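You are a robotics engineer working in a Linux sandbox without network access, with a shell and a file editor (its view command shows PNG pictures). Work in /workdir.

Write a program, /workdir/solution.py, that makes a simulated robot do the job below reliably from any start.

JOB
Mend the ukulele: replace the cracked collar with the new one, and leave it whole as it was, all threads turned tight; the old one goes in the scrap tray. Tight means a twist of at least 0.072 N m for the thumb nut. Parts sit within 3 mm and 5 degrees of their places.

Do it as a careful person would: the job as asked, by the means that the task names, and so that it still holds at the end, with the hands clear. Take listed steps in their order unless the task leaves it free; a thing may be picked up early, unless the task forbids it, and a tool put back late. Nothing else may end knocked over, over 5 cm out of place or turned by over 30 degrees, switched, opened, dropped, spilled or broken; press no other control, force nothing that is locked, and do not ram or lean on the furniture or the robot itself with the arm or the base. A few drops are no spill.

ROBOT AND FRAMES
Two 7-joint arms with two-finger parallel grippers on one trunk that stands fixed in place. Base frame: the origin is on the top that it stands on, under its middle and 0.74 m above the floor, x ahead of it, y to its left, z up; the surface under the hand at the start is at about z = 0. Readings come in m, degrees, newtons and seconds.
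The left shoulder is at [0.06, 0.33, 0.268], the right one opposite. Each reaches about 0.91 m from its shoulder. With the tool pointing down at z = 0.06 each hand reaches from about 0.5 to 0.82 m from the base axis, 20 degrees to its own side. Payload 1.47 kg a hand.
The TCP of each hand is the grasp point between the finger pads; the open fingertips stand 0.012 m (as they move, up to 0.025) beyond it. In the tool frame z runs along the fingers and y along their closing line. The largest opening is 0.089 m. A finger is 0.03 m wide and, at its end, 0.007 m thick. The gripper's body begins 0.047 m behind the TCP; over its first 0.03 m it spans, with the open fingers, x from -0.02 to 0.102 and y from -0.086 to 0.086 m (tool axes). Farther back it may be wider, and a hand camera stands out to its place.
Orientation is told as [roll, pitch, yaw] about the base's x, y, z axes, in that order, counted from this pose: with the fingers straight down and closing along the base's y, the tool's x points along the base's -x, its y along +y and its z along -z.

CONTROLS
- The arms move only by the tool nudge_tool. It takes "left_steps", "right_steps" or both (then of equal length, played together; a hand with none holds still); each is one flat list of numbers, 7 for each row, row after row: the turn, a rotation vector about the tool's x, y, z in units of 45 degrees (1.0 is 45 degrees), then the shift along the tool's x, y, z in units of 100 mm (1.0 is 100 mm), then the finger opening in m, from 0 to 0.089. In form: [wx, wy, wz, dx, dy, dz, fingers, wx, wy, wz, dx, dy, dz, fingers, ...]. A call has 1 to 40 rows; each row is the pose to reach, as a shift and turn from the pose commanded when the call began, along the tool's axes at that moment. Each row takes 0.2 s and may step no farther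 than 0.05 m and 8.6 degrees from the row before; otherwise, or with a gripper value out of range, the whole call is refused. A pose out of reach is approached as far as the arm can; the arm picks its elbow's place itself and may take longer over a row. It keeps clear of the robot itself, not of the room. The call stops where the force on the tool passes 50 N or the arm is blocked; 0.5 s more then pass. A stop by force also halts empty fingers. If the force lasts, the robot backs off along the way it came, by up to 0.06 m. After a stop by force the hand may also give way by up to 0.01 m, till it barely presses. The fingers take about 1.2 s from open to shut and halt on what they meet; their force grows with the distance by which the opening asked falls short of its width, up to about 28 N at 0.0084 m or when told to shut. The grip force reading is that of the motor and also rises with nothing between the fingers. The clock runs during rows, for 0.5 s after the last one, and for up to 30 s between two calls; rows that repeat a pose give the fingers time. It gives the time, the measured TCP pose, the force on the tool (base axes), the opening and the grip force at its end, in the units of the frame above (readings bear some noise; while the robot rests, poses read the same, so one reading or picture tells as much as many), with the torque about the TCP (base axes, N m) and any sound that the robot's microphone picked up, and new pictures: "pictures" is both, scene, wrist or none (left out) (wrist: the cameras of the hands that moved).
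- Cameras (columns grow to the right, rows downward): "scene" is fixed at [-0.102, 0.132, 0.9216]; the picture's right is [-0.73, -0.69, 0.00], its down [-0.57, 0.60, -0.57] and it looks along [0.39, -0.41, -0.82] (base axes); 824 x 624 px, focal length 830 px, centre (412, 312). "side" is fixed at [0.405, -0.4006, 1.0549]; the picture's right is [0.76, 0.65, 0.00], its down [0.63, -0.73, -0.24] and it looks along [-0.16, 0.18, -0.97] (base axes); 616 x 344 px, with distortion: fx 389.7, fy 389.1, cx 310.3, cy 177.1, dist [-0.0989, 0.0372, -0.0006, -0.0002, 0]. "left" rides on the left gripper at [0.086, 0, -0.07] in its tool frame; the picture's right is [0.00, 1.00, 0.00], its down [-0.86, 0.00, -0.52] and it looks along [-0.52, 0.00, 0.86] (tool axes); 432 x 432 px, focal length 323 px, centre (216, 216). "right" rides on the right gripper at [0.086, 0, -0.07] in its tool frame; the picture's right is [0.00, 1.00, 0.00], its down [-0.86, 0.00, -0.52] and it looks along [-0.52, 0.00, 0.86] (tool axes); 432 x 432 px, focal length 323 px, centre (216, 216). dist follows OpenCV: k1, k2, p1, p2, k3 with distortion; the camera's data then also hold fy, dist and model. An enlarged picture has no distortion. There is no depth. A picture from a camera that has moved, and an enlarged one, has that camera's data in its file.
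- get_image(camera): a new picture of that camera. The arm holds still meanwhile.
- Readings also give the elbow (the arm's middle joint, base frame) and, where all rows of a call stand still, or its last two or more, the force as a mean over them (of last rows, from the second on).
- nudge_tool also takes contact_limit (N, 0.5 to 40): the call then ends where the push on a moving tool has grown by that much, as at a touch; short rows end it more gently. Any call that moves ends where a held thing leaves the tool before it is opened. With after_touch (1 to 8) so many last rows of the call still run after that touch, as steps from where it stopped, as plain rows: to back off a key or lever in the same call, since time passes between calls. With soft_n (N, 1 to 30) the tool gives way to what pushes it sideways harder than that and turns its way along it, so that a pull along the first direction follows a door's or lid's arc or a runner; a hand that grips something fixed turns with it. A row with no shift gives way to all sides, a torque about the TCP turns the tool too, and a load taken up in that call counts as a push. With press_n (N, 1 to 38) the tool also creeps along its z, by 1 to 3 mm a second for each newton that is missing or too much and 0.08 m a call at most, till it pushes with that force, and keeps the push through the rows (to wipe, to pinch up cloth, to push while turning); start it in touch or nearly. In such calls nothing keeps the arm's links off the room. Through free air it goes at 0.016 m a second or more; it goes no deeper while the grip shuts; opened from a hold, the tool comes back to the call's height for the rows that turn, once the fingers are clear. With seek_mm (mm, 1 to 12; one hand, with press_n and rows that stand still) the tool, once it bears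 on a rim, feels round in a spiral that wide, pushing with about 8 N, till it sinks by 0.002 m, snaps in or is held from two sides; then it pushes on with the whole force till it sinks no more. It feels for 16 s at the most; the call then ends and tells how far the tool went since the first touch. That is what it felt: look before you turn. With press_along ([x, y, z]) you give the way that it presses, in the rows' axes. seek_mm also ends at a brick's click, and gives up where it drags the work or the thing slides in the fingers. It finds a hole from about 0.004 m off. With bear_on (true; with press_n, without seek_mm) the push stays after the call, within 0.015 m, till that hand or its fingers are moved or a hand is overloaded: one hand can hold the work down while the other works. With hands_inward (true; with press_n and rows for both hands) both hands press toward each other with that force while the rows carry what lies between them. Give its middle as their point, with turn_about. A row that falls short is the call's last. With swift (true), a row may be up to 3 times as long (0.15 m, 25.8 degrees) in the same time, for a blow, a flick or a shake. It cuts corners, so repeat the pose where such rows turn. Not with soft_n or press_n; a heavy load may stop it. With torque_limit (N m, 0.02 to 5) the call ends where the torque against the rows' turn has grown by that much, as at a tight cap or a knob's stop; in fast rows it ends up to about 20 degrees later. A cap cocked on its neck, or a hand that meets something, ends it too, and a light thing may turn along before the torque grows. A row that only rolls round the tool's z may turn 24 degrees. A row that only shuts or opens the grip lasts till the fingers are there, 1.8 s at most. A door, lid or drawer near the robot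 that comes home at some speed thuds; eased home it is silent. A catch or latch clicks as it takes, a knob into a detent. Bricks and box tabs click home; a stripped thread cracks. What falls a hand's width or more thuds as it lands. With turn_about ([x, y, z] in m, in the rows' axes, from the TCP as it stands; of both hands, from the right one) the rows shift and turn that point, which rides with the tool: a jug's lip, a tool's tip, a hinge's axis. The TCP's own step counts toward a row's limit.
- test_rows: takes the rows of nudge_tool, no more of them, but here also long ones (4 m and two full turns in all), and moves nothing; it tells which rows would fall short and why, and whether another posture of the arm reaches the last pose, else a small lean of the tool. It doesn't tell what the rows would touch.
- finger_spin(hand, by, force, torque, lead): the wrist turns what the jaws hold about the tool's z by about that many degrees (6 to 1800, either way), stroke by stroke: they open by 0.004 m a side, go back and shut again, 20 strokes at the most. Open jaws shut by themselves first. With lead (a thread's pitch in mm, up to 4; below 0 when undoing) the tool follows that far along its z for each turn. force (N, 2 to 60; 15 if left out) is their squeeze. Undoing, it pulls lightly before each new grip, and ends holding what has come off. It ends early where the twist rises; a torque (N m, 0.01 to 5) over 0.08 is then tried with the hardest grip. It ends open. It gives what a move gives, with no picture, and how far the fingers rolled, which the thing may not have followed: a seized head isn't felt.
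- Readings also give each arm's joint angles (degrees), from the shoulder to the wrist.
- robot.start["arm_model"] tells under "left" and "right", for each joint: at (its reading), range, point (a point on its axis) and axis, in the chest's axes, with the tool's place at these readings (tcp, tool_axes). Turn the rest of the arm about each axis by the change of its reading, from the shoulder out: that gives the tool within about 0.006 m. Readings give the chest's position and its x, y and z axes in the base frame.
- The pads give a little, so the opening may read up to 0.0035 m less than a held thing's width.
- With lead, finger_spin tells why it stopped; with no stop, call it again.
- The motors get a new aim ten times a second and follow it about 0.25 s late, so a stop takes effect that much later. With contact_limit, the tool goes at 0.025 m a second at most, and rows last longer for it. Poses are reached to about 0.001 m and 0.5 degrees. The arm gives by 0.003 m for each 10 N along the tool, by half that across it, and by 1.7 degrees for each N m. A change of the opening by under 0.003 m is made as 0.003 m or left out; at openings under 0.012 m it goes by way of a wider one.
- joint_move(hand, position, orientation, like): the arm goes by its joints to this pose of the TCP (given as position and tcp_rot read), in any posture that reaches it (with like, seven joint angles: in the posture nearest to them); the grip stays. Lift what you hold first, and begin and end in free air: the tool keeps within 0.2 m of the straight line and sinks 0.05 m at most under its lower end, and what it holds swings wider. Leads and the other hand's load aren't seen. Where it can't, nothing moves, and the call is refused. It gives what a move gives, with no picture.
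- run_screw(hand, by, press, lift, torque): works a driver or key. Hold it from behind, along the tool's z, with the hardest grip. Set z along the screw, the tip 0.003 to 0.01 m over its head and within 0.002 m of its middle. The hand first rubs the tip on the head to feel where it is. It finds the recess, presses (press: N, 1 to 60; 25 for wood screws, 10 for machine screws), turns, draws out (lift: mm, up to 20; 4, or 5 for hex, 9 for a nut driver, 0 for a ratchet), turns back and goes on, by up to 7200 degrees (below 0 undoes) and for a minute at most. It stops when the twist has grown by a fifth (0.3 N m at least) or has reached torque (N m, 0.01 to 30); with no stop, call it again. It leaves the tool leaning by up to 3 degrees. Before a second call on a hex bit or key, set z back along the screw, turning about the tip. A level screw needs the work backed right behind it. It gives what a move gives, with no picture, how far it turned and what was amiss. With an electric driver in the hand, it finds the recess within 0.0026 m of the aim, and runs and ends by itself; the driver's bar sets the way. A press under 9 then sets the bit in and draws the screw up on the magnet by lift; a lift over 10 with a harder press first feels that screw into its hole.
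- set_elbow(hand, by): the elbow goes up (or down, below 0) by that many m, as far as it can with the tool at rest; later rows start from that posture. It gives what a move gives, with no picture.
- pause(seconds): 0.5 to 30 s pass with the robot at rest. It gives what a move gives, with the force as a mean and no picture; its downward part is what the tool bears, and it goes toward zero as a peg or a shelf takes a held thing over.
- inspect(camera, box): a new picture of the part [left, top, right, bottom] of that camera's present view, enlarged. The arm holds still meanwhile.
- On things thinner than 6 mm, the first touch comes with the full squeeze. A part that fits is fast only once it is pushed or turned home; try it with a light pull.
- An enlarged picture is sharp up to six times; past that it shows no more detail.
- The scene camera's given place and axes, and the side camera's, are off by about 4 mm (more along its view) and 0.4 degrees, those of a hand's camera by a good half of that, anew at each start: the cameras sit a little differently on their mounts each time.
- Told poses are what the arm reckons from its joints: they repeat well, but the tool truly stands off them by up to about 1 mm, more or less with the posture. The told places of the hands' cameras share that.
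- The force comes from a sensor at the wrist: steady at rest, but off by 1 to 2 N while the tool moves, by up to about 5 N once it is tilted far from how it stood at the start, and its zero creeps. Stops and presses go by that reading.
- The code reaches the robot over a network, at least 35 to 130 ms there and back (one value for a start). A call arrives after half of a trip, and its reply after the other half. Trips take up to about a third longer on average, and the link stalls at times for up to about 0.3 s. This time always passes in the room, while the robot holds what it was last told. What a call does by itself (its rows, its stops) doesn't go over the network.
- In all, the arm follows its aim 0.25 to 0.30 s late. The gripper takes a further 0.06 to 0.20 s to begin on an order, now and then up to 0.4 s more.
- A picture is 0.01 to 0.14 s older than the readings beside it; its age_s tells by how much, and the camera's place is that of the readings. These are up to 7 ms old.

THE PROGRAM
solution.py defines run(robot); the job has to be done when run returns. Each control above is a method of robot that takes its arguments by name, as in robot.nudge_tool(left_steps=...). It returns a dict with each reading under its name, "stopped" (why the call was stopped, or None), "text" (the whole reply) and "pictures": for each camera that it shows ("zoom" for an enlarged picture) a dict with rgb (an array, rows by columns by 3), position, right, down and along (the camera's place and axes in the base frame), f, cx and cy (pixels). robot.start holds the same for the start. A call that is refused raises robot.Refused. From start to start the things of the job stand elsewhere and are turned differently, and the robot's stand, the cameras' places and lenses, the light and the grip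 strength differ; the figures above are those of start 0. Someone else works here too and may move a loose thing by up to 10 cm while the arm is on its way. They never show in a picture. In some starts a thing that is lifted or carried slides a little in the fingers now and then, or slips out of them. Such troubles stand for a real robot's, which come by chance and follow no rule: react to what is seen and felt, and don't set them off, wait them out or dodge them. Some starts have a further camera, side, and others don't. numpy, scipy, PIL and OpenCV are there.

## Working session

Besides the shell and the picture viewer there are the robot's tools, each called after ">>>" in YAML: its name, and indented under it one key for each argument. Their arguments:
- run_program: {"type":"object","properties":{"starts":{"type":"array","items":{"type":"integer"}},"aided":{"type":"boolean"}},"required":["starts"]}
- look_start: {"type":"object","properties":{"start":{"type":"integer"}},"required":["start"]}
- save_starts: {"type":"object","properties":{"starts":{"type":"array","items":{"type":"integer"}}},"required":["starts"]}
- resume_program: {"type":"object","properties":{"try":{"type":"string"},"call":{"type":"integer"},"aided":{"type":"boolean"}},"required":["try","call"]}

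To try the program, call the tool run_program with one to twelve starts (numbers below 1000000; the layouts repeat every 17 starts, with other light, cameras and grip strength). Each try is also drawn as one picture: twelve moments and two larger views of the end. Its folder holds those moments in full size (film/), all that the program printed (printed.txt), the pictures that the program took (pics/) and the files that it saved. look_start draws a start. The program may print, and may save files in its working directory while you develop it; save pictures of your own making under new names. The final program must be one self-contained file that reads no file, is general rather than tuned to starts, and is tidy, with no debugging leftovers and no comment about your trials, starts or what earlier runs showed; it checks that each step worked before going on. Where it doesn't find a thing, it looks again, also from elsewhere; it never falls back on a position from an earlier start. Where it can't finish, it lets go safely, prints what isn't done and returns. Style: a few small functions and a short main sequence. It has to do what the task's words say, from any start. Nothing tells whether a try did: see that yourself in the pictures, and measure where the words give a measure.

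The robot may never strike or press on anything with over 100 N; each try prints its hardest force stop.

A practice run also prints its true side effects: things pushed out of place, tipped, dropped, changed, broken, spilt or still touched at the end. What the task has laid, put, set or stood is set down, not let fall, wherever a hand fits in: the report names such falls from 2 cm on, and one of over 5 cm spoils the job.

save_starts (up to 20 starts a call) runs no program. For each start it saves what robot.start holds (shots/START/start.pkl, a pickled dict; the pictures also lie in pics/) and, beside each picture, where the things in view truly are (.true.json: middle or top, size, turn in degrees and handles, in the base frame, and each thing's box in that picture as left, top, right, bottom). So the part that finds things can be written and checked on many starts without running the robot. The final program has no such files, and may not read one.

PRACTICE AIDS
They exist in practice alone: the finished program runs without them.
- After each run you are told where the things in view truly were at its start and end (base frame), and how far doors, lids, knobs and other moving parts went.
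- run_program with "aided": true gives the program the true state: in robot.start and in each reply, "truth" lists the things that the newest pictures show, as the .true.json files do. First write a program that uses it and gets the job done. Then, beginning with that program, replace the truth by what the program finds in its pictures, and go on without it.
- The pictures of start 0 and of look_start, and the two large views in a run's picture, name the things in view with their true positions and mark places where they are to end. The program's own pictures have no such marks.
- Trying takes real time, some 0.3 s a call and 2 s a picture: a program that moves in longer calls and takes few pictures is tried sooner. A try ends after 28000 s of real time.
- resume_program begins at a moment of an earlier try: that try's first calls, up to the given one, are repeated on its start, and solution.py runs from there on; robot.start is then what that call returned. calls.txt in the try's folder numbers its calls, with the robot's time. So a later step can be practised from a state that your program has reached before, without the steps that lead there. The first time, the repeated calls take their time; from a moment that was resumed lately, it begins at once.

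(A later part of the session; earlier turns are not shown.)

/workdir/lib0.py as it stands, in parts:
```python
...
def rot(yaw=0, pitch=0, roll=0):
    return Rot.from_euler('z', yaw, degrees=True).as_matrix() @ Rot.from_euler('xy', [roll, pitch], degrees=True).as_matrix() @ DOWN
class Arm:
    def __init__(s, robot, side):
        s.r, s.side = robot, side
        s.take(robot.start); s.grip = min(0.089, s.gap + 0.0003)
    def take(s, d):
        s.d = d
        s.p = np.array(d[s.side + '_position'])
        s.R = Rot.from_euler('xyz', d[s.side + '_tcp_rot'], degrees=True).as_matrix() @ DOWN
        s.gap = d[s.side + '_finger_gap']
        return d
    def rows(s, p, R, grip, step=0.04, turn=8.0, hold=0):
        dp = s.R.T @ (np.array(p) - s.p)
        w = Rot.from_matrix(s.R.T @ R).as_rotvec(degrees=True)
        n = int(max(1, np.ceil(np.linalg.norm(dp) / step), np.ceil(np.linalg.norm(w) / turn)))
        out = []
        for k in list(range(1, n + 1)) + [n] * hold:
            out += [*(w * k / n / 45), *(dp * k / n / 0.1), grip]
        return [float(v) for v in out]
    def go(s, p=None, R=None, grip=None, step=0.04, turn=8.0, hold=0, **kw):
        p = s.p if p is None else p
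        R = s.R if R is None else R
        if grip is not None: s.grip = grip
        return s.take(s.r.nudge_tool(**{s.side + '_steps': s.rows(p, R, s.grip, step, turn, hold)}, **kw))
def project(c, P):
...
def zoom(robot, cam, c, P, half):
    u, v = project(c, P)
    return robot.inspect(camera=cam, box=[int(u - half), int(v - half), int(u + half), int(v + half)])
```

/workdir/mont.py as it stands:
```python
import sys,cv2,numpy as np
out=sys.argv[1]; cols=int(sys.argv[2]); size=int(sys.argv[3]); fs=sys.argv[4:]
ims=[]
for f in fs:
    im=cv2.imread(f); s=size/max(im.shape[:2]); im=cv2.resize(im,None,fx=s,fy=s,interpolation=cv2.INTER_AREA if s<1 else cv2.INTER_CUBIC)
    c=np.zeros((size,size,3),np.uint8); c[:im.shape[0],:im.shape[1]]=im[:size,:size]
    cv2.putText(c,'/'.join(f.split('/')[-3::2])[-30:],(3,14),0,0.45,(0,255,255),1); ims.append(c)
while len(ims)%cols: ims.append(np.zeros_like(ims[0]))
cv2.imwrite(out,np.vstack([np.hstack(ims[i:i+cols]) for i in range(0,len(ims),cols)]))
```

View /workdir/view/m.png

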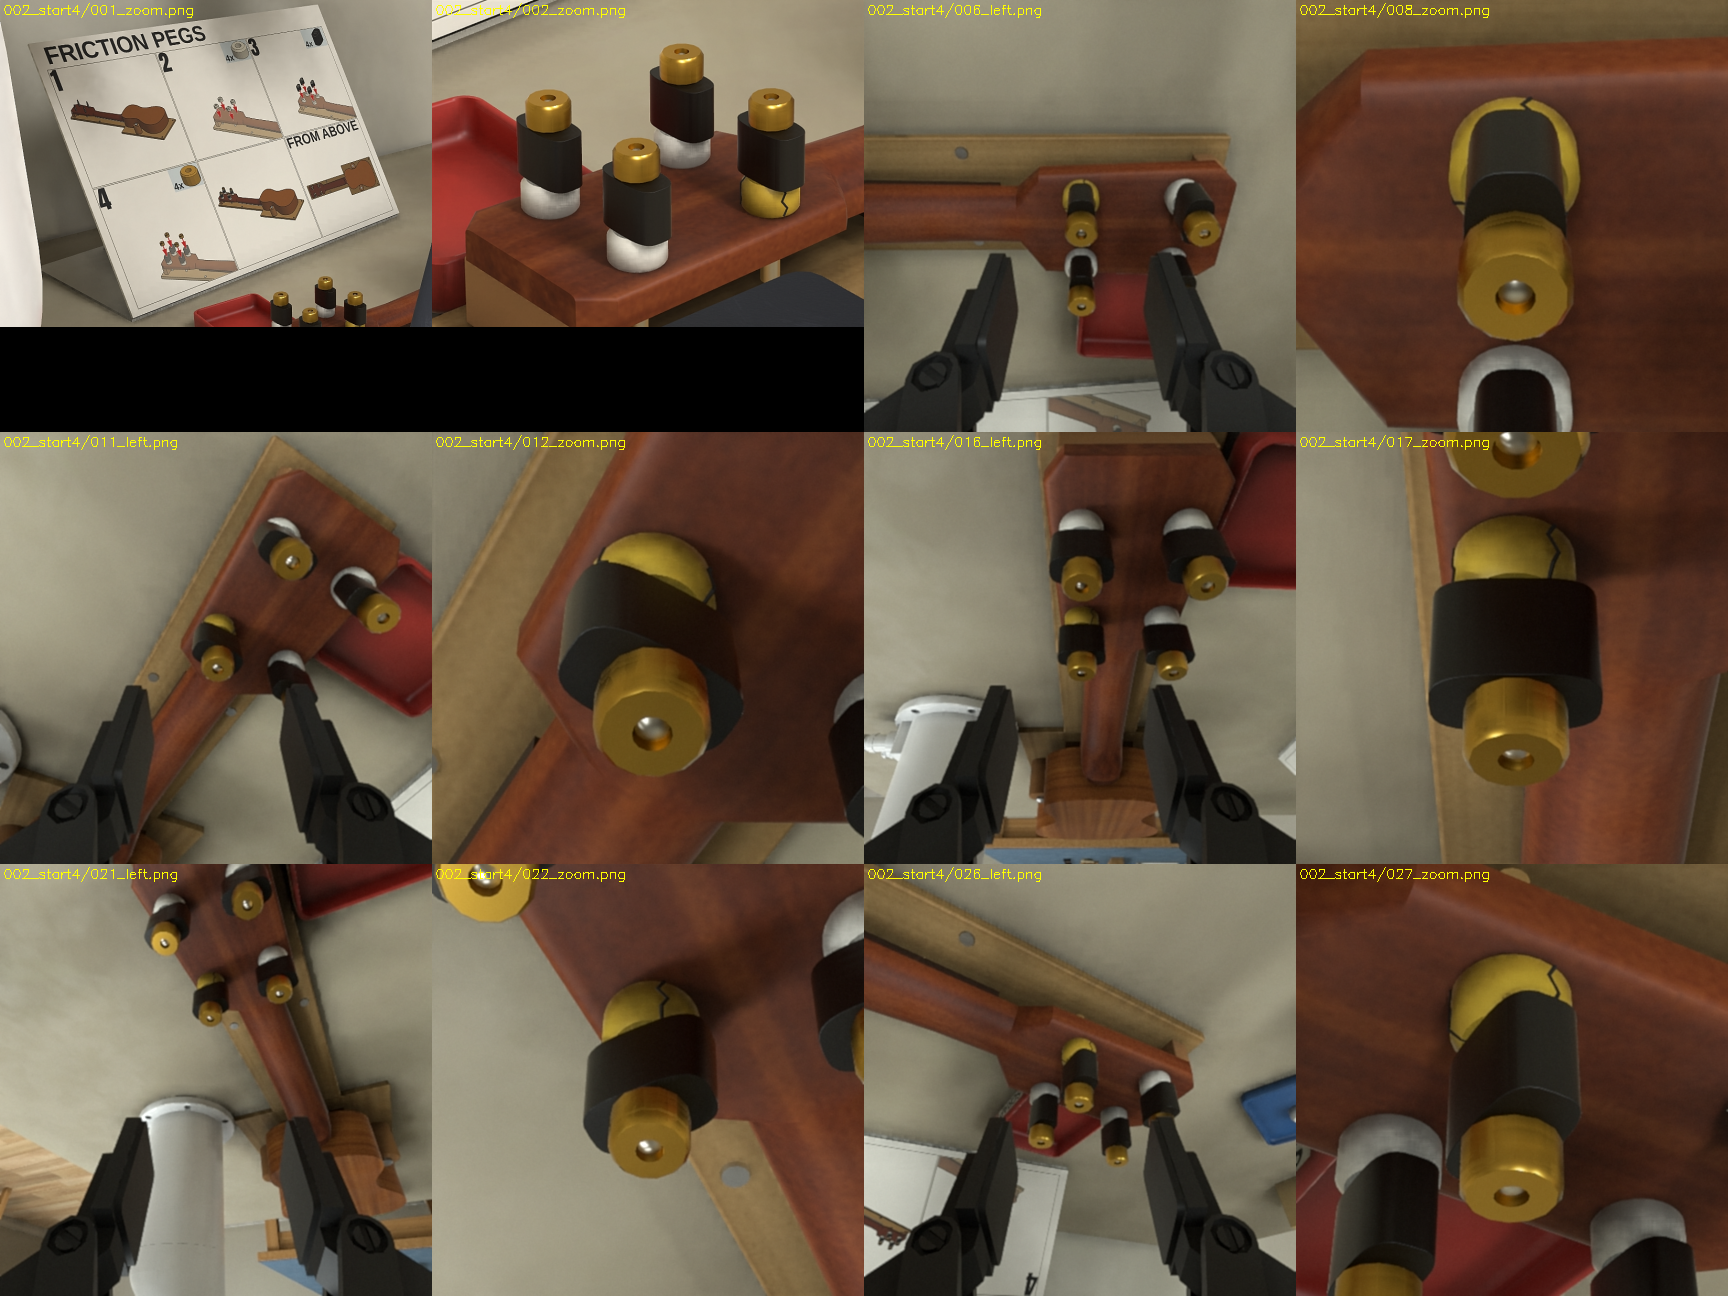

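```bash
cd /workdir; cat > ex2.py <<'E'
def short(d, side='left'):
    keep = [l for l in d['text'].split('\n') if not l.startswith(('right_', 'chest', 'left_elbow', 'left_joint'))]
    print(' | '.join(keep), 'STOP', d['stopped'])
def run(robot):
    L = Arm(robot, 'left')
    c = np.array([0.194, -0.121, 0.047])
    R = rot(0)
    L.go([0.30, 0.05, 0.1], R)
    for g in (0.089, 0.06, 0.04, 0.03, 0.022, 0.014, 0.0):
        L.go([0.30, 0.05, 0.032], R, grip=g, hold=6)
        d = L.go([0.30, 0.05, 0.005], R, step=0.001, contact_limit=2)
        short(d)
        d = L.go([0.30, 0.05, 0.032], R)
    L.go([0.30, 0.05, 0.15], R, grip=0.03)
    L.go([c[0], c[1], 0.15], R)
    d = L.go([c[0], c[1], 0.11], R, pictures='wrist')
    short(d)
E
cat lib0.py ex2.py > solution.py
```

```text
(no output)
```

>>> run_program:
  starts: [4]
  aided: true

```text
start 4: the program ran to its end; ended at 48 s after 25 calls; force stops 0; side effects: none; picture: runs/003_start4/film.png
truly, at the start (base frame, m): collar middle [0.196, 0.102, 0.009], turned -113.0 degrees; peg button middle [0.194, -0.121, 0.06], turned -90.0 degrees; collar middle [0.236, -0.121, 0.047], turned -90.0 degrees; peg button middle [0.236, -0.121, 0.06], turned -90.0 degrees; collar middle [0.194, -0.07, 0.047], turned -90.0 degrees; peg button middle [0.194, -0.07, 0.06], turned -90.0 degrees; collar middle [0.236, -0.07, 0.047], turned -90.0 degrees; peg button middle [0.236, -0.07, 0.06], turned -90.0 degrees; thumb nut middle [0.194, -0.121, 0.073], turned -90.0 degrees; thumb nut middle [0.236, -0.121, 0.073], turned -90.0 degrees; thumb nut middle [0.194, -0.07, 0.073], turned -90.0 degrees; thumb nut middle [0.236, -0.07, 0.073], turned -90.0 degrees; cracked collar middle [0.194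, -0.121, 0.047], turned -90.0 degrees; koa scrap top [0.309, -0.085, 0.004], turned -4.0 degrees; leaflet middle [0.53, -0.21, 0.133], turned -84.0 degrees; scrap tray middle [0.309, -0.085, 0.01], turned -4.0 degrees
truly, at the end (base frame, m): collar middle [0.196, 0.102, 0.009], turned -113.0 degrees; peg button middle [0.194, -0.121, 0.06], turned -90.0 degrees; collar middle [0.236, -0.121, 0.047], turned -90.0 degrees; peg button middle [0.236, -0.121, 0.06], turned -90.0 degrees; collar middle [0.194, -0.07, 0.047], turned -90.0 degrees; peg button middle [0.194, -0.07, 0.06], turned -90.0 degrees; collar middle [0.236, -0.07, 0.047], turned -90.0 degrees; peg button middle [0.236, -0.07, 0.06], turned -90.0 degrees; thumb nut middle [0.194, -0.121, 0.073], turned -90.0 degrees; thumb nut middle [0.236, -0.121, 0.073], turned -90.0 degrees; thumb nut middle [0.194, -0.07, 0.073], turned -90.0 degrees; thumb nut middle [0.236, -0.07, 0.073], turned -90.0 degrees; cracked collar middle [0.194, -0.121, 0.047], turned -90.0 degrees; koa scrap top [0.309, -0.085, 0.004], turned -4.0 degrees; scrap tray middle [0.309, -0.085, 0.01], turned -4.0 degrees; blue tray middle [0.196, 0.102, 0.005], turned -113.0 degrees
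_force: 0.0 | left joints allow a turn about the tool's z of: [50.0, -310.0] | stopped in row 9 (left hand): the force on the tool changed by as much as was asked; the commanded pose now lies on the row's line, as far along as the tool got STOP stopped in row 9 (left hand): the force on the tool changed by as much as was asked; the commanded pose now lies on the row's line, as far along as the tool got
time_s: 31.6 | left_position: [0.3001, 0.0497, 0.0256] | left_tcp_rot: [0.3, 0.3, 0.2] | left_force: [-0.6, 0.5, 0.3] | left_wrist_torque: [-0.04, -0.06, 0.01] | left_finger_gap: 0.022 | left_grip_force: 0.1 | left joints allow a turn about the tool's z of: [50.0, -310.0] | stopped in row 9 (left hand): the force on the tool changed by as much as was asked; the commanded pose now lies on the row's line, as far along as the tool got STOP stopped in row 9 (left hand): the force on the tool changed by as much as was asked; the commanded pose now lies on the row's line, as far along as the tool got
time_s: 37.1 | left_position: [0.2998, 0.0501, 0.0255] | left_tcp_rot: [0.0, -0.1, 0.2] | left_force: [0.0, -0.1, 0.5] | left_wrist_torque: [0.01, -0.01, 0.01] | left_finger_gap: 0.0141 | left_grip_force: 0.0 | left joints allow a turn about the tool's z of: [50.0, -310.0] | stopped in row 10 (left hand): the force on the tool changed by as much as was asked; the commanded pose now lies on the row's line, as far along as the tool got STOP stopped in row 10 (left hand): the force on the tool changed by as much as was asked; the commanded pose now lies on the row's line, as far along as the tool got
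time_s: 42.5 | left_position: [0.2998, 0.0499, 0.0247] | left_tcp_rot: [0.1, -0.2, 0.2] | left_force: [-0.4, 0.2, 0.2] | left_wrist_torque: [-0.03, -0.03, 0.01] | left_finger_gap: 0.0 | left_grip_force: 22.8 | left joints allow a turn about the tool's z of: [50.0, -310.0] | stopped in row 10 (left hand): the force on the tool changed by as much as was asked; the commanded pose now lies on the row's line, as far along as the tool got STOP stopped in row 10 (left hand): the force on the tool changed by as much as was asked; the commanded pose now lies on the row's line, as far along as the tool got
time_s: 47.5 | left_position: [0.1945, -0.121, 0.1103] | left_tcp_rot: [-0.1, 0.1, 0.2] | left_force: [-0.1, 0.0, -0.1] | left_wrist_torque: [-0.01, 0.0, 0.01] | left_finger_gap: 0.03 | left_grip_force: 0.0 | left joints allow a turn about the tool's z of: [110.0, -280.0] STOP None
```

```bash
cd /workdir; cat runs/003_start4/printed.txt
```

```text
time_s: 9.6 | left_position: [0.3005, 0.0505, 0.0124] | left_tcp_rot: [0.0, 0.0, -0.1] | left_force: [-0.1, 0.3, 0.0] | left_wrist_torque: [-0.06, -0.02, 0.01] | left_finger_gap: 0.0887 | left_grip_force: 0.0 | left joints allow a turn about the tool's z of: [50.0, -350.0] | stopped in row 22 (left hand): the force on the tool changed by as much as was asked; the commanded pose now lies on the row's line, as far along as the tool got STOP stopped in row 22 (left hand): the force on the tool changed by as much as was asked; the commanded pose now lies on the row's line, as far along as the tool got
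time_s: 15.6 | left_position: [0.3007, 0.0504, 0.0214] | left_tcp_rot: [0.0, 0.0, -0.1] | left_force: [0.0, 0.4, 0.2] | left_wrist_torque: [-0.08, 0.03, 0.01] | left_finger_gap: 0.06 | left_grip_force: 0.0 | left joints allow a turn about the tool's z of: [50.0, -310.0] | stopped in row 13 (left hand): the force on the tool changed by as much as was asked; the commanded pose now lies on the row's line, as far along as the tool got STOP stopped in row 13 (left hand): the force on the tool changed by as much as was asked; the commanded pose now lies on the row's line, as far along as the tool got
time_s: 21.0 | left_position: [0.2998, 0.0496, 0.0245] | left_tcp_rot: [0.0, 0.0, 0.2] | left_force: [0.0, 0.2, 0.0] | left_wrist_torque: [-0.04, 0.0, 0.0] | left_finger_gap: 0.0401 | left_grip_force: 0.0 | left joints allow a turn about the tool's z of: [50.0, -310.0] | stopped in row 10 (left hand): the force on the tool changed by as much as was asked; the commanded pose now lies on the row's line, as far along as the tool got STOP stopped in row 10 (left hand): the force on the tool changed by as much as was asked; the commanded pose now lies on the row's line, as far along as the tool got
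time_s: 26.3 | left_position: [0.2998, 0.0499, 0.0253] | left_tcp_rot: [0.0, 0.0, -0.3] | left_force: [0.1, 0.0, 0.1] | left_wrist_torque: [-0.01, -0.01, 0.0] | left_finger_gap: 0.03 | left_grip_force: 0.0 | left joints allow a turn about the tool's z of: [50.0, -310.0] | stopped in row 9 (left hand): the force on the tool changed by as much as was asked; the commanded pose now lies on the row's line, as far along as the tool got STOP stopped in row 9 (left hand): the force on the tool changed by as much as was asked; the commanded pose now lies on the row's line, as far along as the tool got
time_s: 31.6 | left_position: [0.3001, 0.0497, 0.0256] | left_tcp_rot: [0.3, 0.3, 0.2] | left_force: [-0.6, 0.5, 0.3] | left_wrist_torque: [-0.04, -0.06, 0.01] | left_finger_gap: 0.022 | left_grip_force: 0.1 | left joints allow a turn about the tool's z of: [50.0, -310.0] | stopped in row 9 (left hand): the force on the tool changed by as much as was asked; the commanded pose now lies on the row's line, as far along as the tool got STOP stopped in row 9 (left hand): the force on the tool changed by as much as was asked; the commanded pose now lies on the row's line, as far along as the tool got
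time_s: 37.1 | left_position: [0.2998, 0.0501, 0.0255] | left_tcp_rot: [0.0, -0.1, 0.2] | left_force: [0.0, -0.1, 0.5] | left_wrist_torque: [0.01, -0.01, 0.01] | left_finger_gap: 0.0141 | left_grip_force: 0.0 | left joints allow a turn about the tool's z of: [50.0, -310.0] | stopped in row 10 (left hand): the force on the tool changed by as much as was asked; the commanded pose now lies on the row's line, as far along as the tool got STOP stopped in row 10 (left hand): the force on the tool changed by as much as was asked; the commanded pose now lies on the row's line, as far along as the tool got
time_s: 42.5 | left_position: [0.2998, 0.0499, 0.0247] | left_tcp_rot: [0.1, -0.2, 0.2] | left_force: [-0.4, 0.2, 0.2] | left_wrist_torque: [-0.03, -0.03, 0.01] | left_finger_gap: 0.0 | left_grip_force: 22.8 | left joints allow a turn about the tool's z of: [50.0, -310.0] | stopped in row 10 (left hand): the force on the tool changed by as much as was asked; the commanded pose now lies on the row's line, as far along as the tool got STOP stopped in row 10 (left hand): the force on the tool changed by as much as was asked; the commanded pose now lies on the row's line, as far along as the tool got
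time_s: 47.5 | left_position: [0.1945, -0.121, 0.1103] | left_tcp_rot: [-0.1, 0.1, 0.2] | left_force: [-0.1, 0.0, -0.1] | left_wrist_torque: [-0.01, 0.0, 0.01] | left_finger_gap: 0.03 | left_grip_force: 0.0 | left joints allow a turn about the tool's z of: [110.0, -280.0] STOP None
```

```bash
cd /workdir; cat >> lib0.py <<'E'
def short(d, tag='', side='left'):
    o = 'right_' if side == 'left' else 'left_'
    keep = [l.replace(side + '_', '') for l in d['text'].split('\n') if not l.startswith((o, 'chest', side + '_elbow', side + '_joint', side + ' joints'))]
    print(tag, ' | '.join(keep)[:700])
def truth(d, name):
    return [(t['centre'], t['yaw'], t['tilt']) for t in d.get('truth', []) if t['name'] == name]
E
cat > ex3.py <<'E'
def run(robot):
    L = Arm(robot, 'left')
    c = np.array([0.194, -0.121, 0.047])
    R = rot(0)
    L.go([c[0], c[1], 0.15], R, grip=0.028)
    short(L.go([c[0], c[1], 0.11], R))
    short(L.go([c[0], c[1], 0.0965], R, step=0.004))
    d = L.go(hold=1, pictures='wrist'); short(d)
    zoom(robot, 'left', d['pictures']['left'], c + [0, 0, 0.026], 50)
    for k in range(5):
        d = L.take(robot.finger_spin(hand='left', by=-360, lead=-0.8, force=20)); short(d, 'spin')
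        d = robot.get_image(camera='left'); print(truth(d, 'thumb nut')[:1], truth(d, 'peg button')[:1])
        zoom(robot, 'left', d['pictures']['left'], c + [0, 0, 0.026], 50)
        robot.inspect(camera='scene', box=[390, 370, 450, 450])
        if L.gap < 0.015: break
E
cat lib0.py ex3.py > solution.py
```

```text
(no output)
```

>>> run_program:
  starts: [4]
  aided: true

```text
start 4: the program ran to its end; ended at 162 s after 25 calls; force stops 0; side effects: none; picture: runs/004_start4/film.png
truly, at the start (base frame, m): collar middle [0.196, 0.102, 0.009], turned -113.0 degrees; peg button middle [0.194, -0.121, 0.06], turned -90.0 degrees; collar middle [0.236, -0.121, 0.047], turned -90.0 degrees; peg button middle [0.236, -0.121, 0.06], turned -90.0 degrees; collar middle [0.194, -0.07, 0.047], turned -90.0 degrees; peg button middle [0.194, -0.07, 0.06], turned -90.0 degrees; collar middle [0.236, -0.07, 0.047], turned -90.0 degrees; peg button middle [0.236, -0.07, 0.06], turned -90.0 degrees; thumb nut middle [0.194, -0.121, 0.073], turned -90.0 degrees; thumb nut middle [0.236, -0.121, 0.073], turned -90.0 degrees; thumb nut middle [0.194, -0.07, 0.073], turned -90.0 degrees; thumb nut middle [0.236, -0.07, 0.073], turned -90.0 degrees; cracked collar middle [0.194, -0.121, 0.047], turned -90.0 degrees; koa scrap top [0.309, -0.085, 0.004], turned -4.0 degrees; leaflet middle [0.53, -0.21, 0.133], turned -84.0 degrees; scrap tray middle [0.309, -0.085, 0.01], turned -4.0 degrees
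truly, at the end (base frame, m): collar middle [0.196, 0.102, 0.009], turned -113.0 degrees; peg button middle [0.194, -0.121, 0.061], turned -90.0 degrees; collar middle [0.236, -0.121, 0.047], turned -90.0 degrees; peg button middle [0.236, -0.121, 0.06], turned -90.0 degrees; collar middle [0.194, -0.07, 0.047], turned -90.0 degrees; peg button middle [0.194, -0.07, 0.06], turned -90.0 degrees; collar middle [0.236, -0.07, 0.047], turned -90.0 degrees; peg button middle [0.236, -0.07, 0.06], turned -90.0 degrees; thumb nut middle [0.194, -0.121, 0.077], turned -95.0 degrees; thumb nut middle [0.236, -0.121, 0.073], turned -90.0 degrees; thumb nut middle [0.194, -0.07, 0.073], turned -90.0 degrees; thumb nut middle [0.236, -0.07, 0.073], turned -90.0 degrees; cracked collar middle [0.194, -0.121, 0.047], turned -90.0 degrees; koa scrap top [0.309, -0.085, 0.004], turned -4.0 degrees; scrap tray middle [0.309, -0.085, 0.01], turned -4.0 degrees; blue tray middle [0.196, 0.102, 0.005], turned -113.0 degrees
 time_s: 2.9 | position: [0.1937, -0.1219, 0.111] | tcp_rot: [-0.1, -0.2, 0.0] | force: [0.0, 0.2, -0.3] | wrist_torque: [-0.04, 0.0, 0.01] | finger_gap: 0.0276 | grip_force: 0.0
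 time_s: 4.4 | position: [0.1942, -0.1209, 0.0956] | tcp_rot: [-0.1, -0.2, 0.0] | force: [-0.2, 0.2, -0.4] | wrist_torque: [-0.03, -0.03, 0.0] | finger_gap: 0.0276 | grip_force: 0.0
 time_s: 5.4 | position: [0.1942, -0.121, 0.0958] | tcp_rot: [-0.2, -0.2, 0.0] | force: [0.1, 0.1, -0.2] | mean force: [-0.12, 0.24, -0.35] | wrist_torque: [-0.02, 0.01, 0.01] | finger_gap: 0.0276 | grip_force: 0.1
spin time_s: 30.0 | position: [0.1943, -0.1208, 0.0964] | tcp_rot: [0.3, 0.0, 179.9] | force: [-0.1, 0.0, -0.4] | mean force: [-0.29, 0.17, -0.18] | wrist_torque: [0.0, -0.01, 0.0] | finger_gap: 0.0217 | grip_force: 0.0 | fingers rolled: -360.0 | strokes: 3
[([0.194, -0.121, 0.074], -90.0, 0)] [([0.194, -0.121, 0.061], -90.0, 0)]
spin time_s: 62.7 | position: [0.1944, -0.121, 0.097] | tcp_rot: [0.6, 0.5, 179.8] | force: [-0.3, 0.6, -0.1] | mean force: [-0.1, 0.64, -0.02] | wrist_torque: [-0.09, -0.05, 0.0] | finger_gap: 0.0217 | grip_force: 0.0 | fingers rolled: -360.0 | strokes: 3
[([0.194, -0.121, 0.075], -91.0, 0)] [([0.194, -0.121, 0.061], -90.0, 0)]
spin time_s: 95.5 | position: [0.1943, -0.1208, 0.0977] | tcp_rot: [0.6, 0.7, 179.8] | force: [-0.5, 0.2, 0.1] | mean force: [-0.28, 0.43, 0.0] | wrist_torque: [-0.04, -0.07, 0.0] | finger_gap: 0.0217 | grip_force: 0.0 | fingers rolled: -360.0 | strokes: 3
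[([0.194, -0.121, 0.076], -92.0, 0)] [([0.194, -0.121, 0.061], -90.0, 0)]
spin time_s: 128.2 | position: [0.1934, -0.1212, 0.099] | tcp_rot: [0.2, 1.1, 179.7] | force: [0.0, 0.2, -0.2] | mean force: [-0.03, 0.17, -0.18] | wrist_torque: [-0.04, 0.01, 0.0] | finger_gap: 0.0217 | grip_force: 0.0 | fingers rolled: -360.0 | strokes: 3
[([0.194, -0.121, 0.076], -93.0, 0)] [([0.194, -0.121, 0.061], -90.0, 0)]
spin time_s: 161.2 | position: [0.1938, -0.1214, 0.0989] | tcp_rot: [-0.1, 1.5, -179.9] | force: [-0.1, 0.3, 0.1] | mean force: [-0.22, 0.18, -0.07] | wrist_torque: [-0.04, -0.01, 0.0] | finger_gap: 0.0217 | grip_force: 0.0 | fingers rolled: -360.0 | strokes: 3
[([0.194, -0.121, 0.077], -95.0, 0)] [([0.194, -0.121, 0.061], -90.0, 0)]
```

```bash
cd /workdir; cat runs/004_start4/printed.txt; python3 mont.py view/m.png 4 400 $(ls runs/004_start4/pics/*zoom.png)
```

```text
 time_s: 2.9 | position: [0.1937, -0.1219, 0.111] | tcp_rot: [-0.1, -0.2, 0.0] | force: [0.0, 0.2, -0.3] | wrist_torque: [-0.04, 0.0, 0.01] | finger_gap: 0.0276 | grip_force: 0.0
 time_s: 4.4 | position: [0.1942, -0.1209, 0.0956] | tcp_rot: [-0.1, -0.2, 0.0] | force: [-0.2, 0.2, -0.4] | wrist_torque: [-0.03, -0.03, 0.0] | finger_gap: 0.0276 | grip_force: 0.0
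 time_s: 5.4 | position: [0.1942, -0.121, 0.0958] | tcp_rot: [-0.2, -0.2, 0.0] | force: [0.1, 0.1, -0.2] | mean force: [-0.12, 0.24, -0.35] | wrist_torque: [-0.02, 0.01, 0.01] | finger_gap: 0.0276 | grip_force: 0.1
spin time_s: 30.0 | position: [0.1943, -0.1208, 0.0964] | tcp_rot: [0.3, 0.0, 179.9] | force: [-0.1, 0.0, -0.4] | mean force: [-0.29, 0.17, -0.18] | wrist_torque: [0.0, -0.01, 0.0] | finger_gap: 0.0217 | grip_force: 0.0 | fingers rolled: -360.0 | strokes: 3
[([0.194, -0.121, 0.074], -90.0, 0)] [([0.194, -0.121, 0.061], -90.0, 0)]
spin time_s: 62.7 | position: [0.1944, -0.121, 0.097] | tcp_rot: [0.6, 0.5, 179.8] | force: [-0.3, 0.6, -0.1] | mean force: [-0.1, 0.64, -0.02] | wrist_torque: [-0.09, -0.05, 0.0] | finger_gap: 0.0217 | grip_force: 0.0 | fingers rolled: -360.0 | strokes: 3
[([0.194, -0.121, 0.075], -91.0, 0)] [([0.194, -0.121, 0.061], -90.0, 0)]
spin time_s: 95.5 | position: [0.1943, -0.1208, 0.0977] | tcp_rot: [0.6, 0.7, 179.8] | force: [-0.5, 0.2, 0.1] | mean force: [-0.28, 0.43, 0.0] | wrist_torque: [-0.04, -0.07, 0.0] | finger_gap: 0.0217 | grip_force: 0.0 | fingers rolled: -360.0 | strokes: 3
[([0.194, -0.121, 0.076], -92.0, 0)] [([0.194, -0.121, 0.061], -90.0, 0)]
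spin time_s: 128.2 | position: [0.1934, -0.1212, 0.099] | tcp_rot: [0.2, 1.1, 179.7] | force: [0.0, 0.2, -0.2] | mean force: [-0.03, 0.17, -0.18] | wrist_torque: [-0.04, 0.01, 0.0] | finger_gap: 0.0217 | grip_force: 0.0 | fingers rolled: -360.0 | strokes: 3
[([0.194, -0.121, 0.076], -93.0, 0)] [([0.194, -0.121, 0.061], -90.0, 0)]
spin time_s: 161.2 | position: [0.1938, -0.1214, 0.0989] | tcp_rot: [-0.1, 1.5, -179.9] | force: [-0.1, 0.3, 0.1] | mean force: [-0.22, 0.18, -0.07] | wrist_torque: [-0.04, -0.01, 0.0] | finger_gap: 0.0217 | grip_force: 0.0 | fingers rolled: -360.0 | strokes: 3
[([0.194, -0.121, 0.077], -95.0, 0)] [([0.194, -0.121, 0.061], -90.0, 0)]
```

View /workdir/view/m.png

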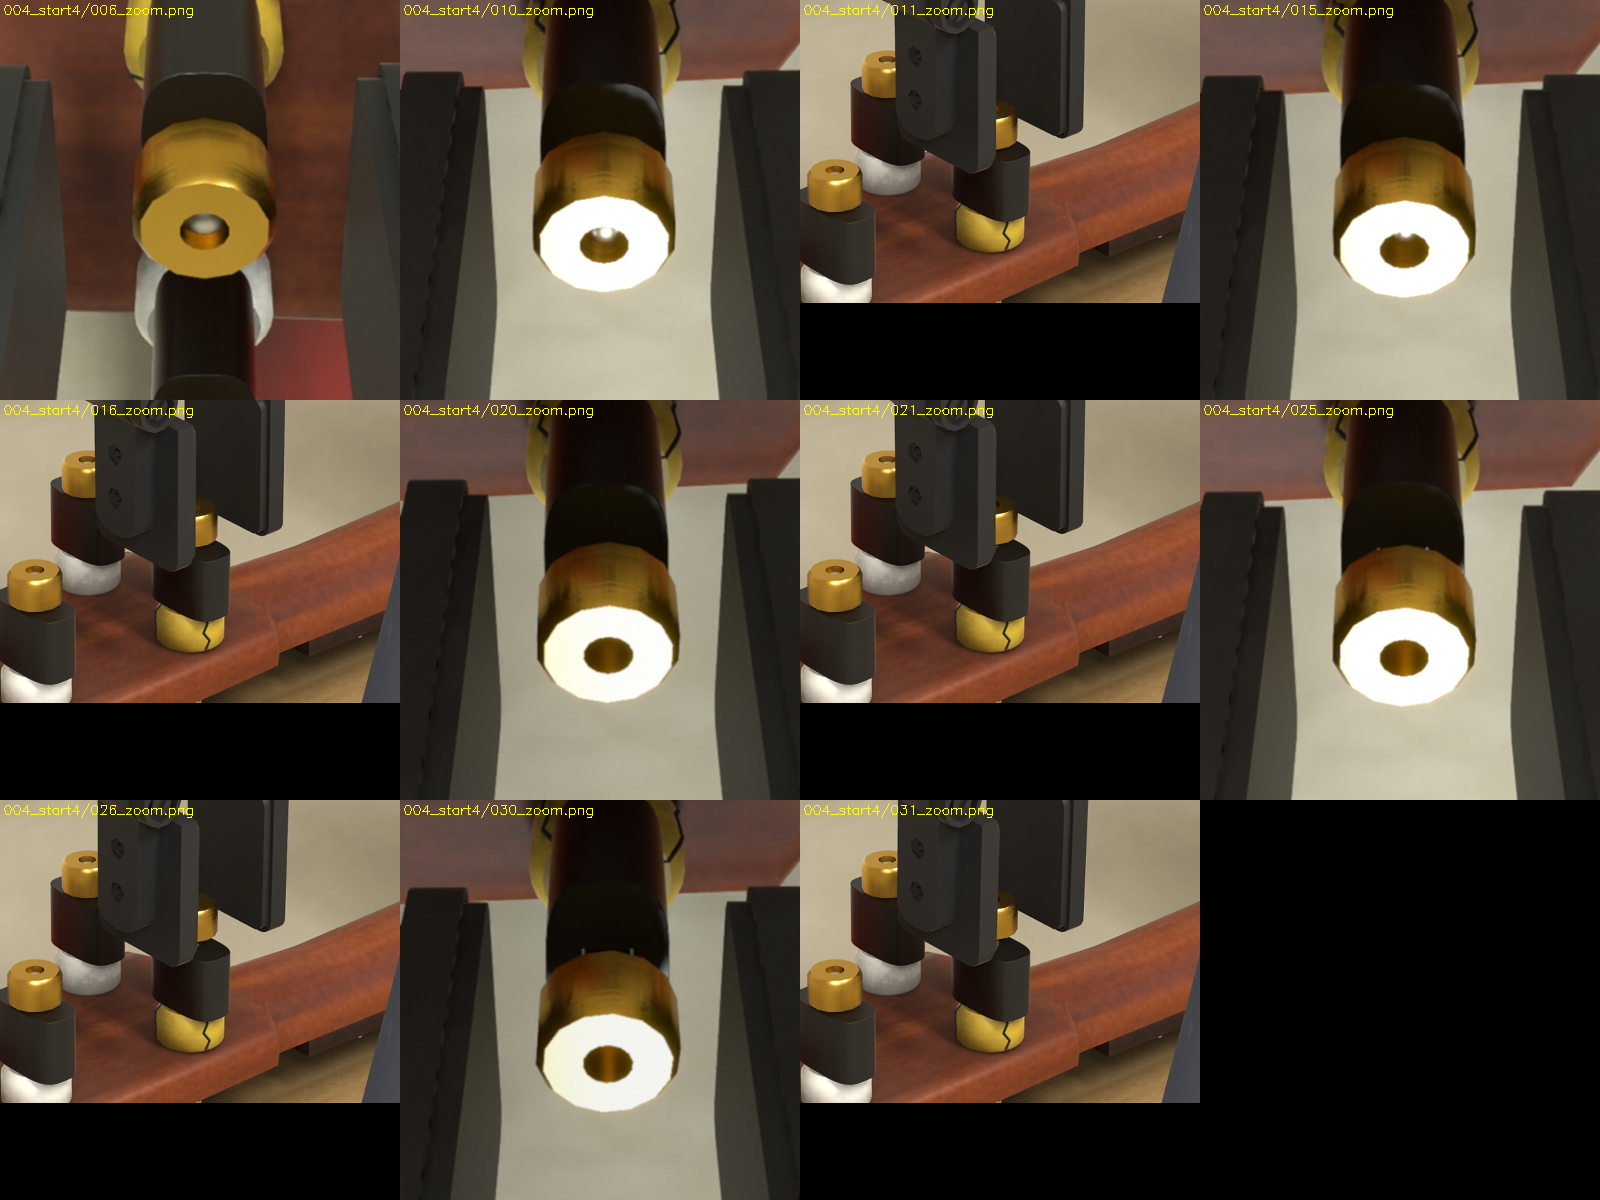

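```bash
cd /workdir; cat > ex4.py <<'E'
def run(robot):
    L = Arm(robot, 'left')
    c = np.array([0.194, -0.121, 0.047])
    for k in range(3):
        d = L.take(robot.finger_spin(hand='left', by=-1080, lead=-0.8, force=20)); short(d, 'spin')
        d = robot.get_image(camera='left'); print(truth(d, 'thumb nut')[:1], truth(d, 'peg button')[:1])
        zoom(robot, 'left', d['pictures']['left'], c + [0, 0, 0.03], 50)
        robot.inspect(camera='scene', box=[390, 370, 450, 450])
        if L.gap < 0.015: break
    L.grip = 0.0
    d = L.go(L.p + [0, 0, 0.02], step=0.004, pictures='wrist'); short(d)
    robot.inspect(camera='left', box=[156, 200, 276, 320])
    robot.inspect(camera='scene', box=[390, 350, 450, 450])
E
cat lib0.py ex4.py > solution.py
```

```text
(no output)
```

>>> resume_program:
  try: "004_start4"
  call: 25
  aided: true

```text
start 4: the program ran to its end; ended at 195 s after 7 calls; force stops 0; side effects: koa nut0 is still touched; picture: runs/005_start4/film.png
truly, at the start (base frame, m): collar middle [0.196, 0.102, 0.009], turned -113.0 degrees; peg button middle [0.194, -0.121, 0.06], turned -90.0 degrees; collar middle [0.236, -0.121, 0.047], turned -90.0 degrees; peg button middle [0.236, -0.121, 0.06], turned -90.0 degrees; collar middle [0.194, -0.07, 0.047], turned -90.0 degrees; peg button middle [0.194, -0.07, 0.06], turned -90.0 degrees; collar middle [0.236, -0.07, 0.047], turned -90.0 degrees; peg button middle [0.236, -0.07, 0.06], turned -90.0 degrees; thumb nut middle [0.194, -0.121, 0.073], turned -90.0 degrees; thumb nut middle [0.236, -0.121, 0.073], turned -90.0 degrees; thumb nut middle [0.194, -0.07, 0.073], turned -90.0 degrees; thumb nut middle [0.236, -0.07, 0.073], turned -90.0 degrees;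 cracked collar middle [0.194, -0.121, 0.047], turned -90.0 degrees; koa scrap top [0.309, -0.085, 0.004], turned -4.0 degrees; leaflet middle [0.53, -0.21, 0.133], turned -84.0 degrees; scrap tray middle [0.309, -0.085, 0.01], turned -4.0 degrees
truly, at the end (base frame, m): collar middle [0.196, 0.102, 0.009], turned -113.0 degrees; peg button middle [0.194, -0.121, 0.061], turned -90.0 degrees; collar middle [0.236, -0.121, 0.047], turned -90.0 degrees; peg button middle [0.236, -0.121, 0.06], turned -90.0 degrees; collar middle [0.194, -0.07, 0.047], turned -90.0 degrees; peg button middle [0.194, -0.07, 0.06], turned -90.0 degrees; collar middle [0.236, -0.07, 0.047], turned -90.0 degrees; peg button middle [0.236, -0.07, 0.06], turned -90.0 degrees; thumb nut middle [0.194, -0.121, 0.103], turned -21.0 degrees; thumb nut middle [0.236, -0.121, 0.073], turned -90.0 degrees; thumb nut middle [0.194, -0.07, 0.073], turned -90.0 degrees; thumb nut middle [0.236, -0.07, 0.073], turned -90.0 degrees; cracked collar middle [0.194, -0.121, 0.047], turned -90.0 degrees; koa scrap top [0.309, -0.085, 0.004], turned -4.0 degrees; scrap tray middle [0.309, -0.085, 0.01], turned -4.0 degrees; blue tray middle [0.196, 0.102, 0.005], turned -113.0 degrees
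spin time_s: 193.0 | position: [0.1934, -0.121, 0.1056] | tcp_rot: [1.5, 0.6, -99.8] | force: [-0.3, 0.1, -0.1] | wrist_torque: [-0.03, -0.04, 0.0] | finger_gap: 0.0131 | grip_force: 27.8 | fingers rolled: -440.0 | strokes: 3 | stopped: it has come off its thread and is still held
[([0.194, -0.121, 0.084], -20.0, 2)] [([0.194, -0.121, 0.061], -90.0, 0)]
 time_s: 195.0 | position: [0.1935, -0.1208, 0.1251] | tcp_rot: [1.5, 0.6, -99.8] | force: [0.1, 0.7, -0.3] | wrist_torque: [-0.11, 0.01, -0.01] | finger_gap: 0.0131 | grip_force: 27.5
```

```bash
cd /workdir; d=$(ls -d runs/* | tail -1); echo $d; cat $d/calls.txt | tail -12; python3 mont.py view/m.png 3 500 $(ls $d/pics/*zoom.png | tail -6)
```

```text
runs/005_start4
21 128.5 s inspect
22 161.2 s finger_spin
23 161.3 s get_image
24 161.4 s inspect
25 161.5 s inspect
26 193.0 s finger_spin
27 193.1 s get_image
28 193.2 s inspect
29 193.3 s inspect
30 195.0 s nudge_tool
31 195.1 s inspect
32 195.2 s inspect
```

View /workdir/view/m.png

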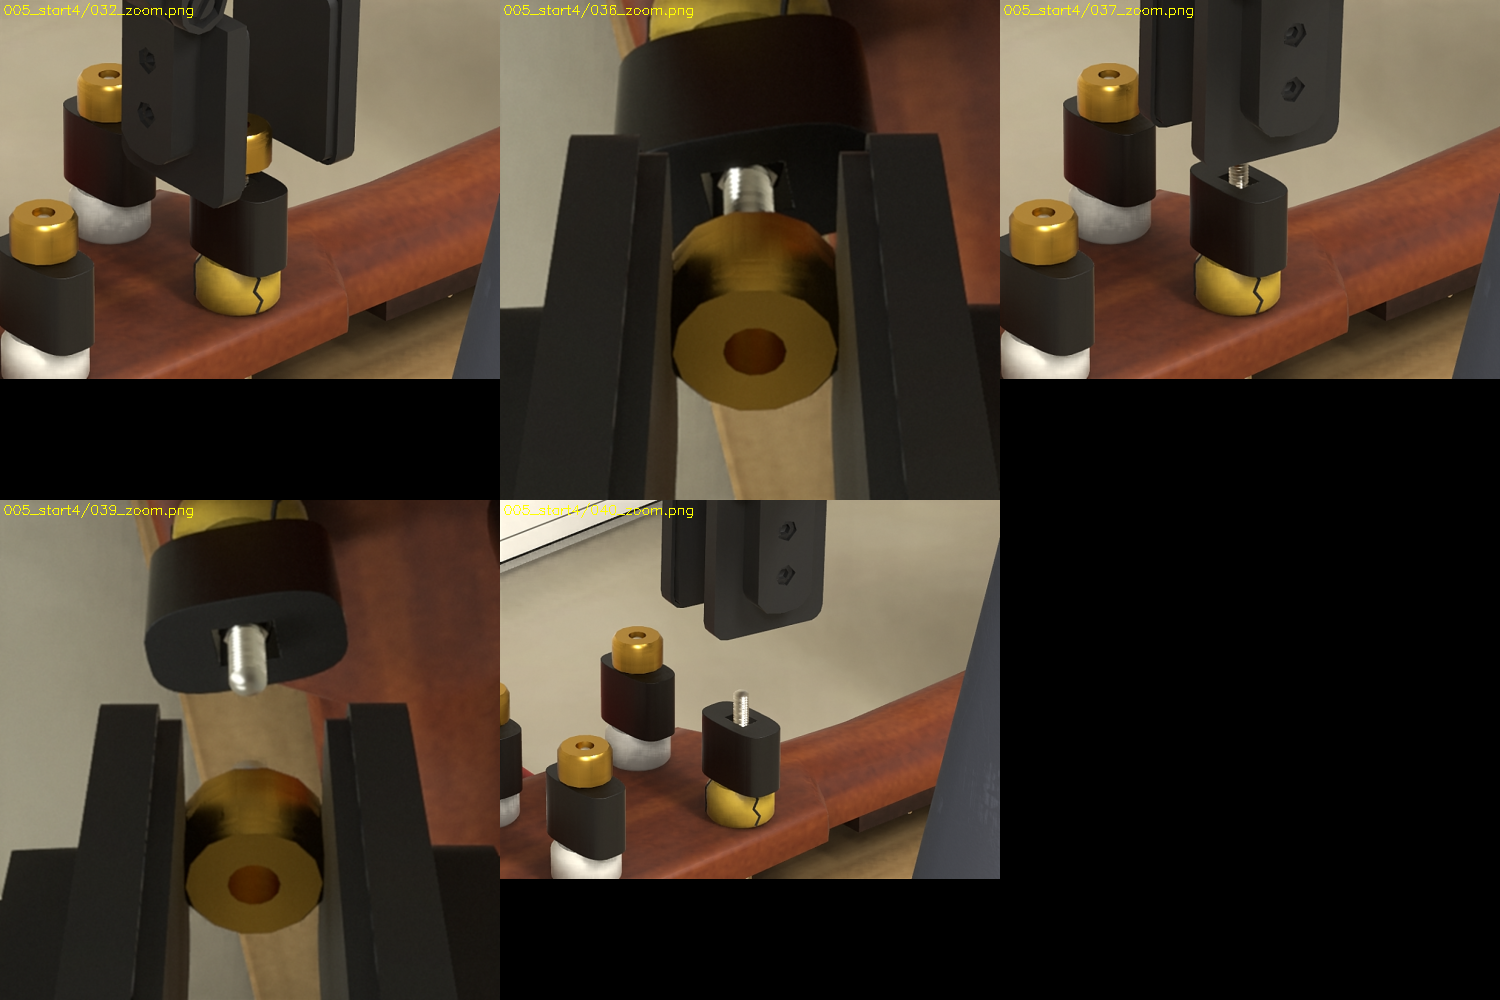

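```bash
cd /workdir; python3 - <<'E'
s=open('lib0.py').read()
s=s.replace("s.take(robot.start); s.grip","s.take(robot.start); s.sync(); s.grip")
s=s.replace("    def rows(s,","    def sync(s):\n        s.cp, s.cR = s.p.copy(), s.R.copy()\n    def rows(s,")
s=s.replace("dp = s.R.T @ (np.array(p) - s.p)","dp = s.cR.T @ (np.array(p) - s.cp)").replace("Rot.from_matrix(s.R.T @ R)","Rot.from_matrix(s.cR.T @ R)")
s=s.replace("p = s.p if p is None else p","p = s.cp if p is None else np.array(p, float)").replace("R = s.R if R is None else R","R = s.cR if R is None else R")
s=s.replace("        return s.take(s.r.nudge_tool(**{s.side + '_steps': s.rows(p, R, s.grip, step, turn, hold)}, **kw))",
"""        d = s.take(s.r.nudge_tool(**{s.side + '_steps': s.rows(p, R, s.grip, step, turn, hold)}, **kw))
        s.cp, s.cR = p, R
        if d['stopped'] or 'press_n' in kw or 'out of reach' in d['text']: s.sync()
        return d""")
open('lib0.py','w').write(s)
E
cat > ex5.py <<'E'
def err(L, tag):
    print(tag, np.round((L.p - L.cp) * 1000, 1), np.round(Rot.from_matrix(L.R @ L.cR.T).as_rotvec(degrees=True), 1), L.d['left_force'], L.gap)
def run(robot):
    L = Arm(robot, 'left'); L.grip = 0
    c = np.array([0.194, -0.121, 0.047])
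    R = rot(0)
    L.go([c[0], c[1], 0.14], R); err(L, 'a')
    for p in ([0.28, 0.0, 0.14], [0.28, 0.0, 0.04]):
        L.go(p); err(L, 'mv'); L.take(robot.pause(seconds=0.5)); err(L, ' .5'); L.take(robot.pause(seconds=1)); err(L, ' 1.5')
    d = L.go([0.28, 0, 0.02], step=0.001, contact_limit=2); short(d, 'touch')
    d = L.go(grip=0.03, hold=3); print(truth(L.go(pictures='wrist'), 'thumb nut'))
    for p in ([0.28, 0.0, 0.14], [c[0], c[1], 0.14], [c[0], c[1], 0.10], [c[0], c[1], 0.082]):
        L.go(p); err(L, 'mv'); L.take(robot.pause(seconds=0.5)); err(L, ' .5')
    d = L.go(grip=0.0, hold=3, pictures='wrist'); short(d, 'grip button')
    robot.inspect(camera='left', box=[156, 170, 276, 290])
    d = L.go([c[0], c[1], 0.112], step=0.003, pictures='wrist'); short(d, 'lift'); print(truth(d, 'peg button'))
    robot.inspect(camera='left', box=[146, 130, 286, 270])
    robot.inspect(camera='scene', box=[390, 350, 450, 450])
    L.go([c[0], c[1], 0.14]); L.go([0.28, 0.04, 0.14]); L.go([0.28, 0.04, 0.04])
    d = L.go([0.28, 0.04, 0.02], step=0.001, contact_limit=2); short(d, 'touch')
    d = L.go(grip=0.03, hold=3); print(truth(L.go(pictures='wrist'), 'peg button'))
    robot.inspect(camera='left', box=[156, 170, 276, 290])
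    L.go([0.28, 0.04, 0.14]); L.go([c[0], c[1], 0.14], grip=0.034)
    d = L.go([c[0], c[1], 0.07], step=0.01, hold=2, pictures='wrist'); short(d, 'at collar')
    zoom(robot, 'left', d['pictures']['left'], c + [0, 0, 0.015], 60)
    robot.inspect(camera='scene', box=[390, 370, 450, 450])
    d = L.go(grip=0.0, hold=3, pictures='wrist'); short(d, 'grip collar')
    d = L.go([c[0], c[1], 0.115], step=0.003, pictures='wrist'); short(d, 'lift'); print(truth(d, 'cracked collar'))
    robot.inspect(camera='left', box=[146, 130, 286, 270])
    robot.inspect(camera='scene', box=[390, 370, 450, 450])
E
cat lib0.py ex5.py > solution.py
```

```text
(no output)
```

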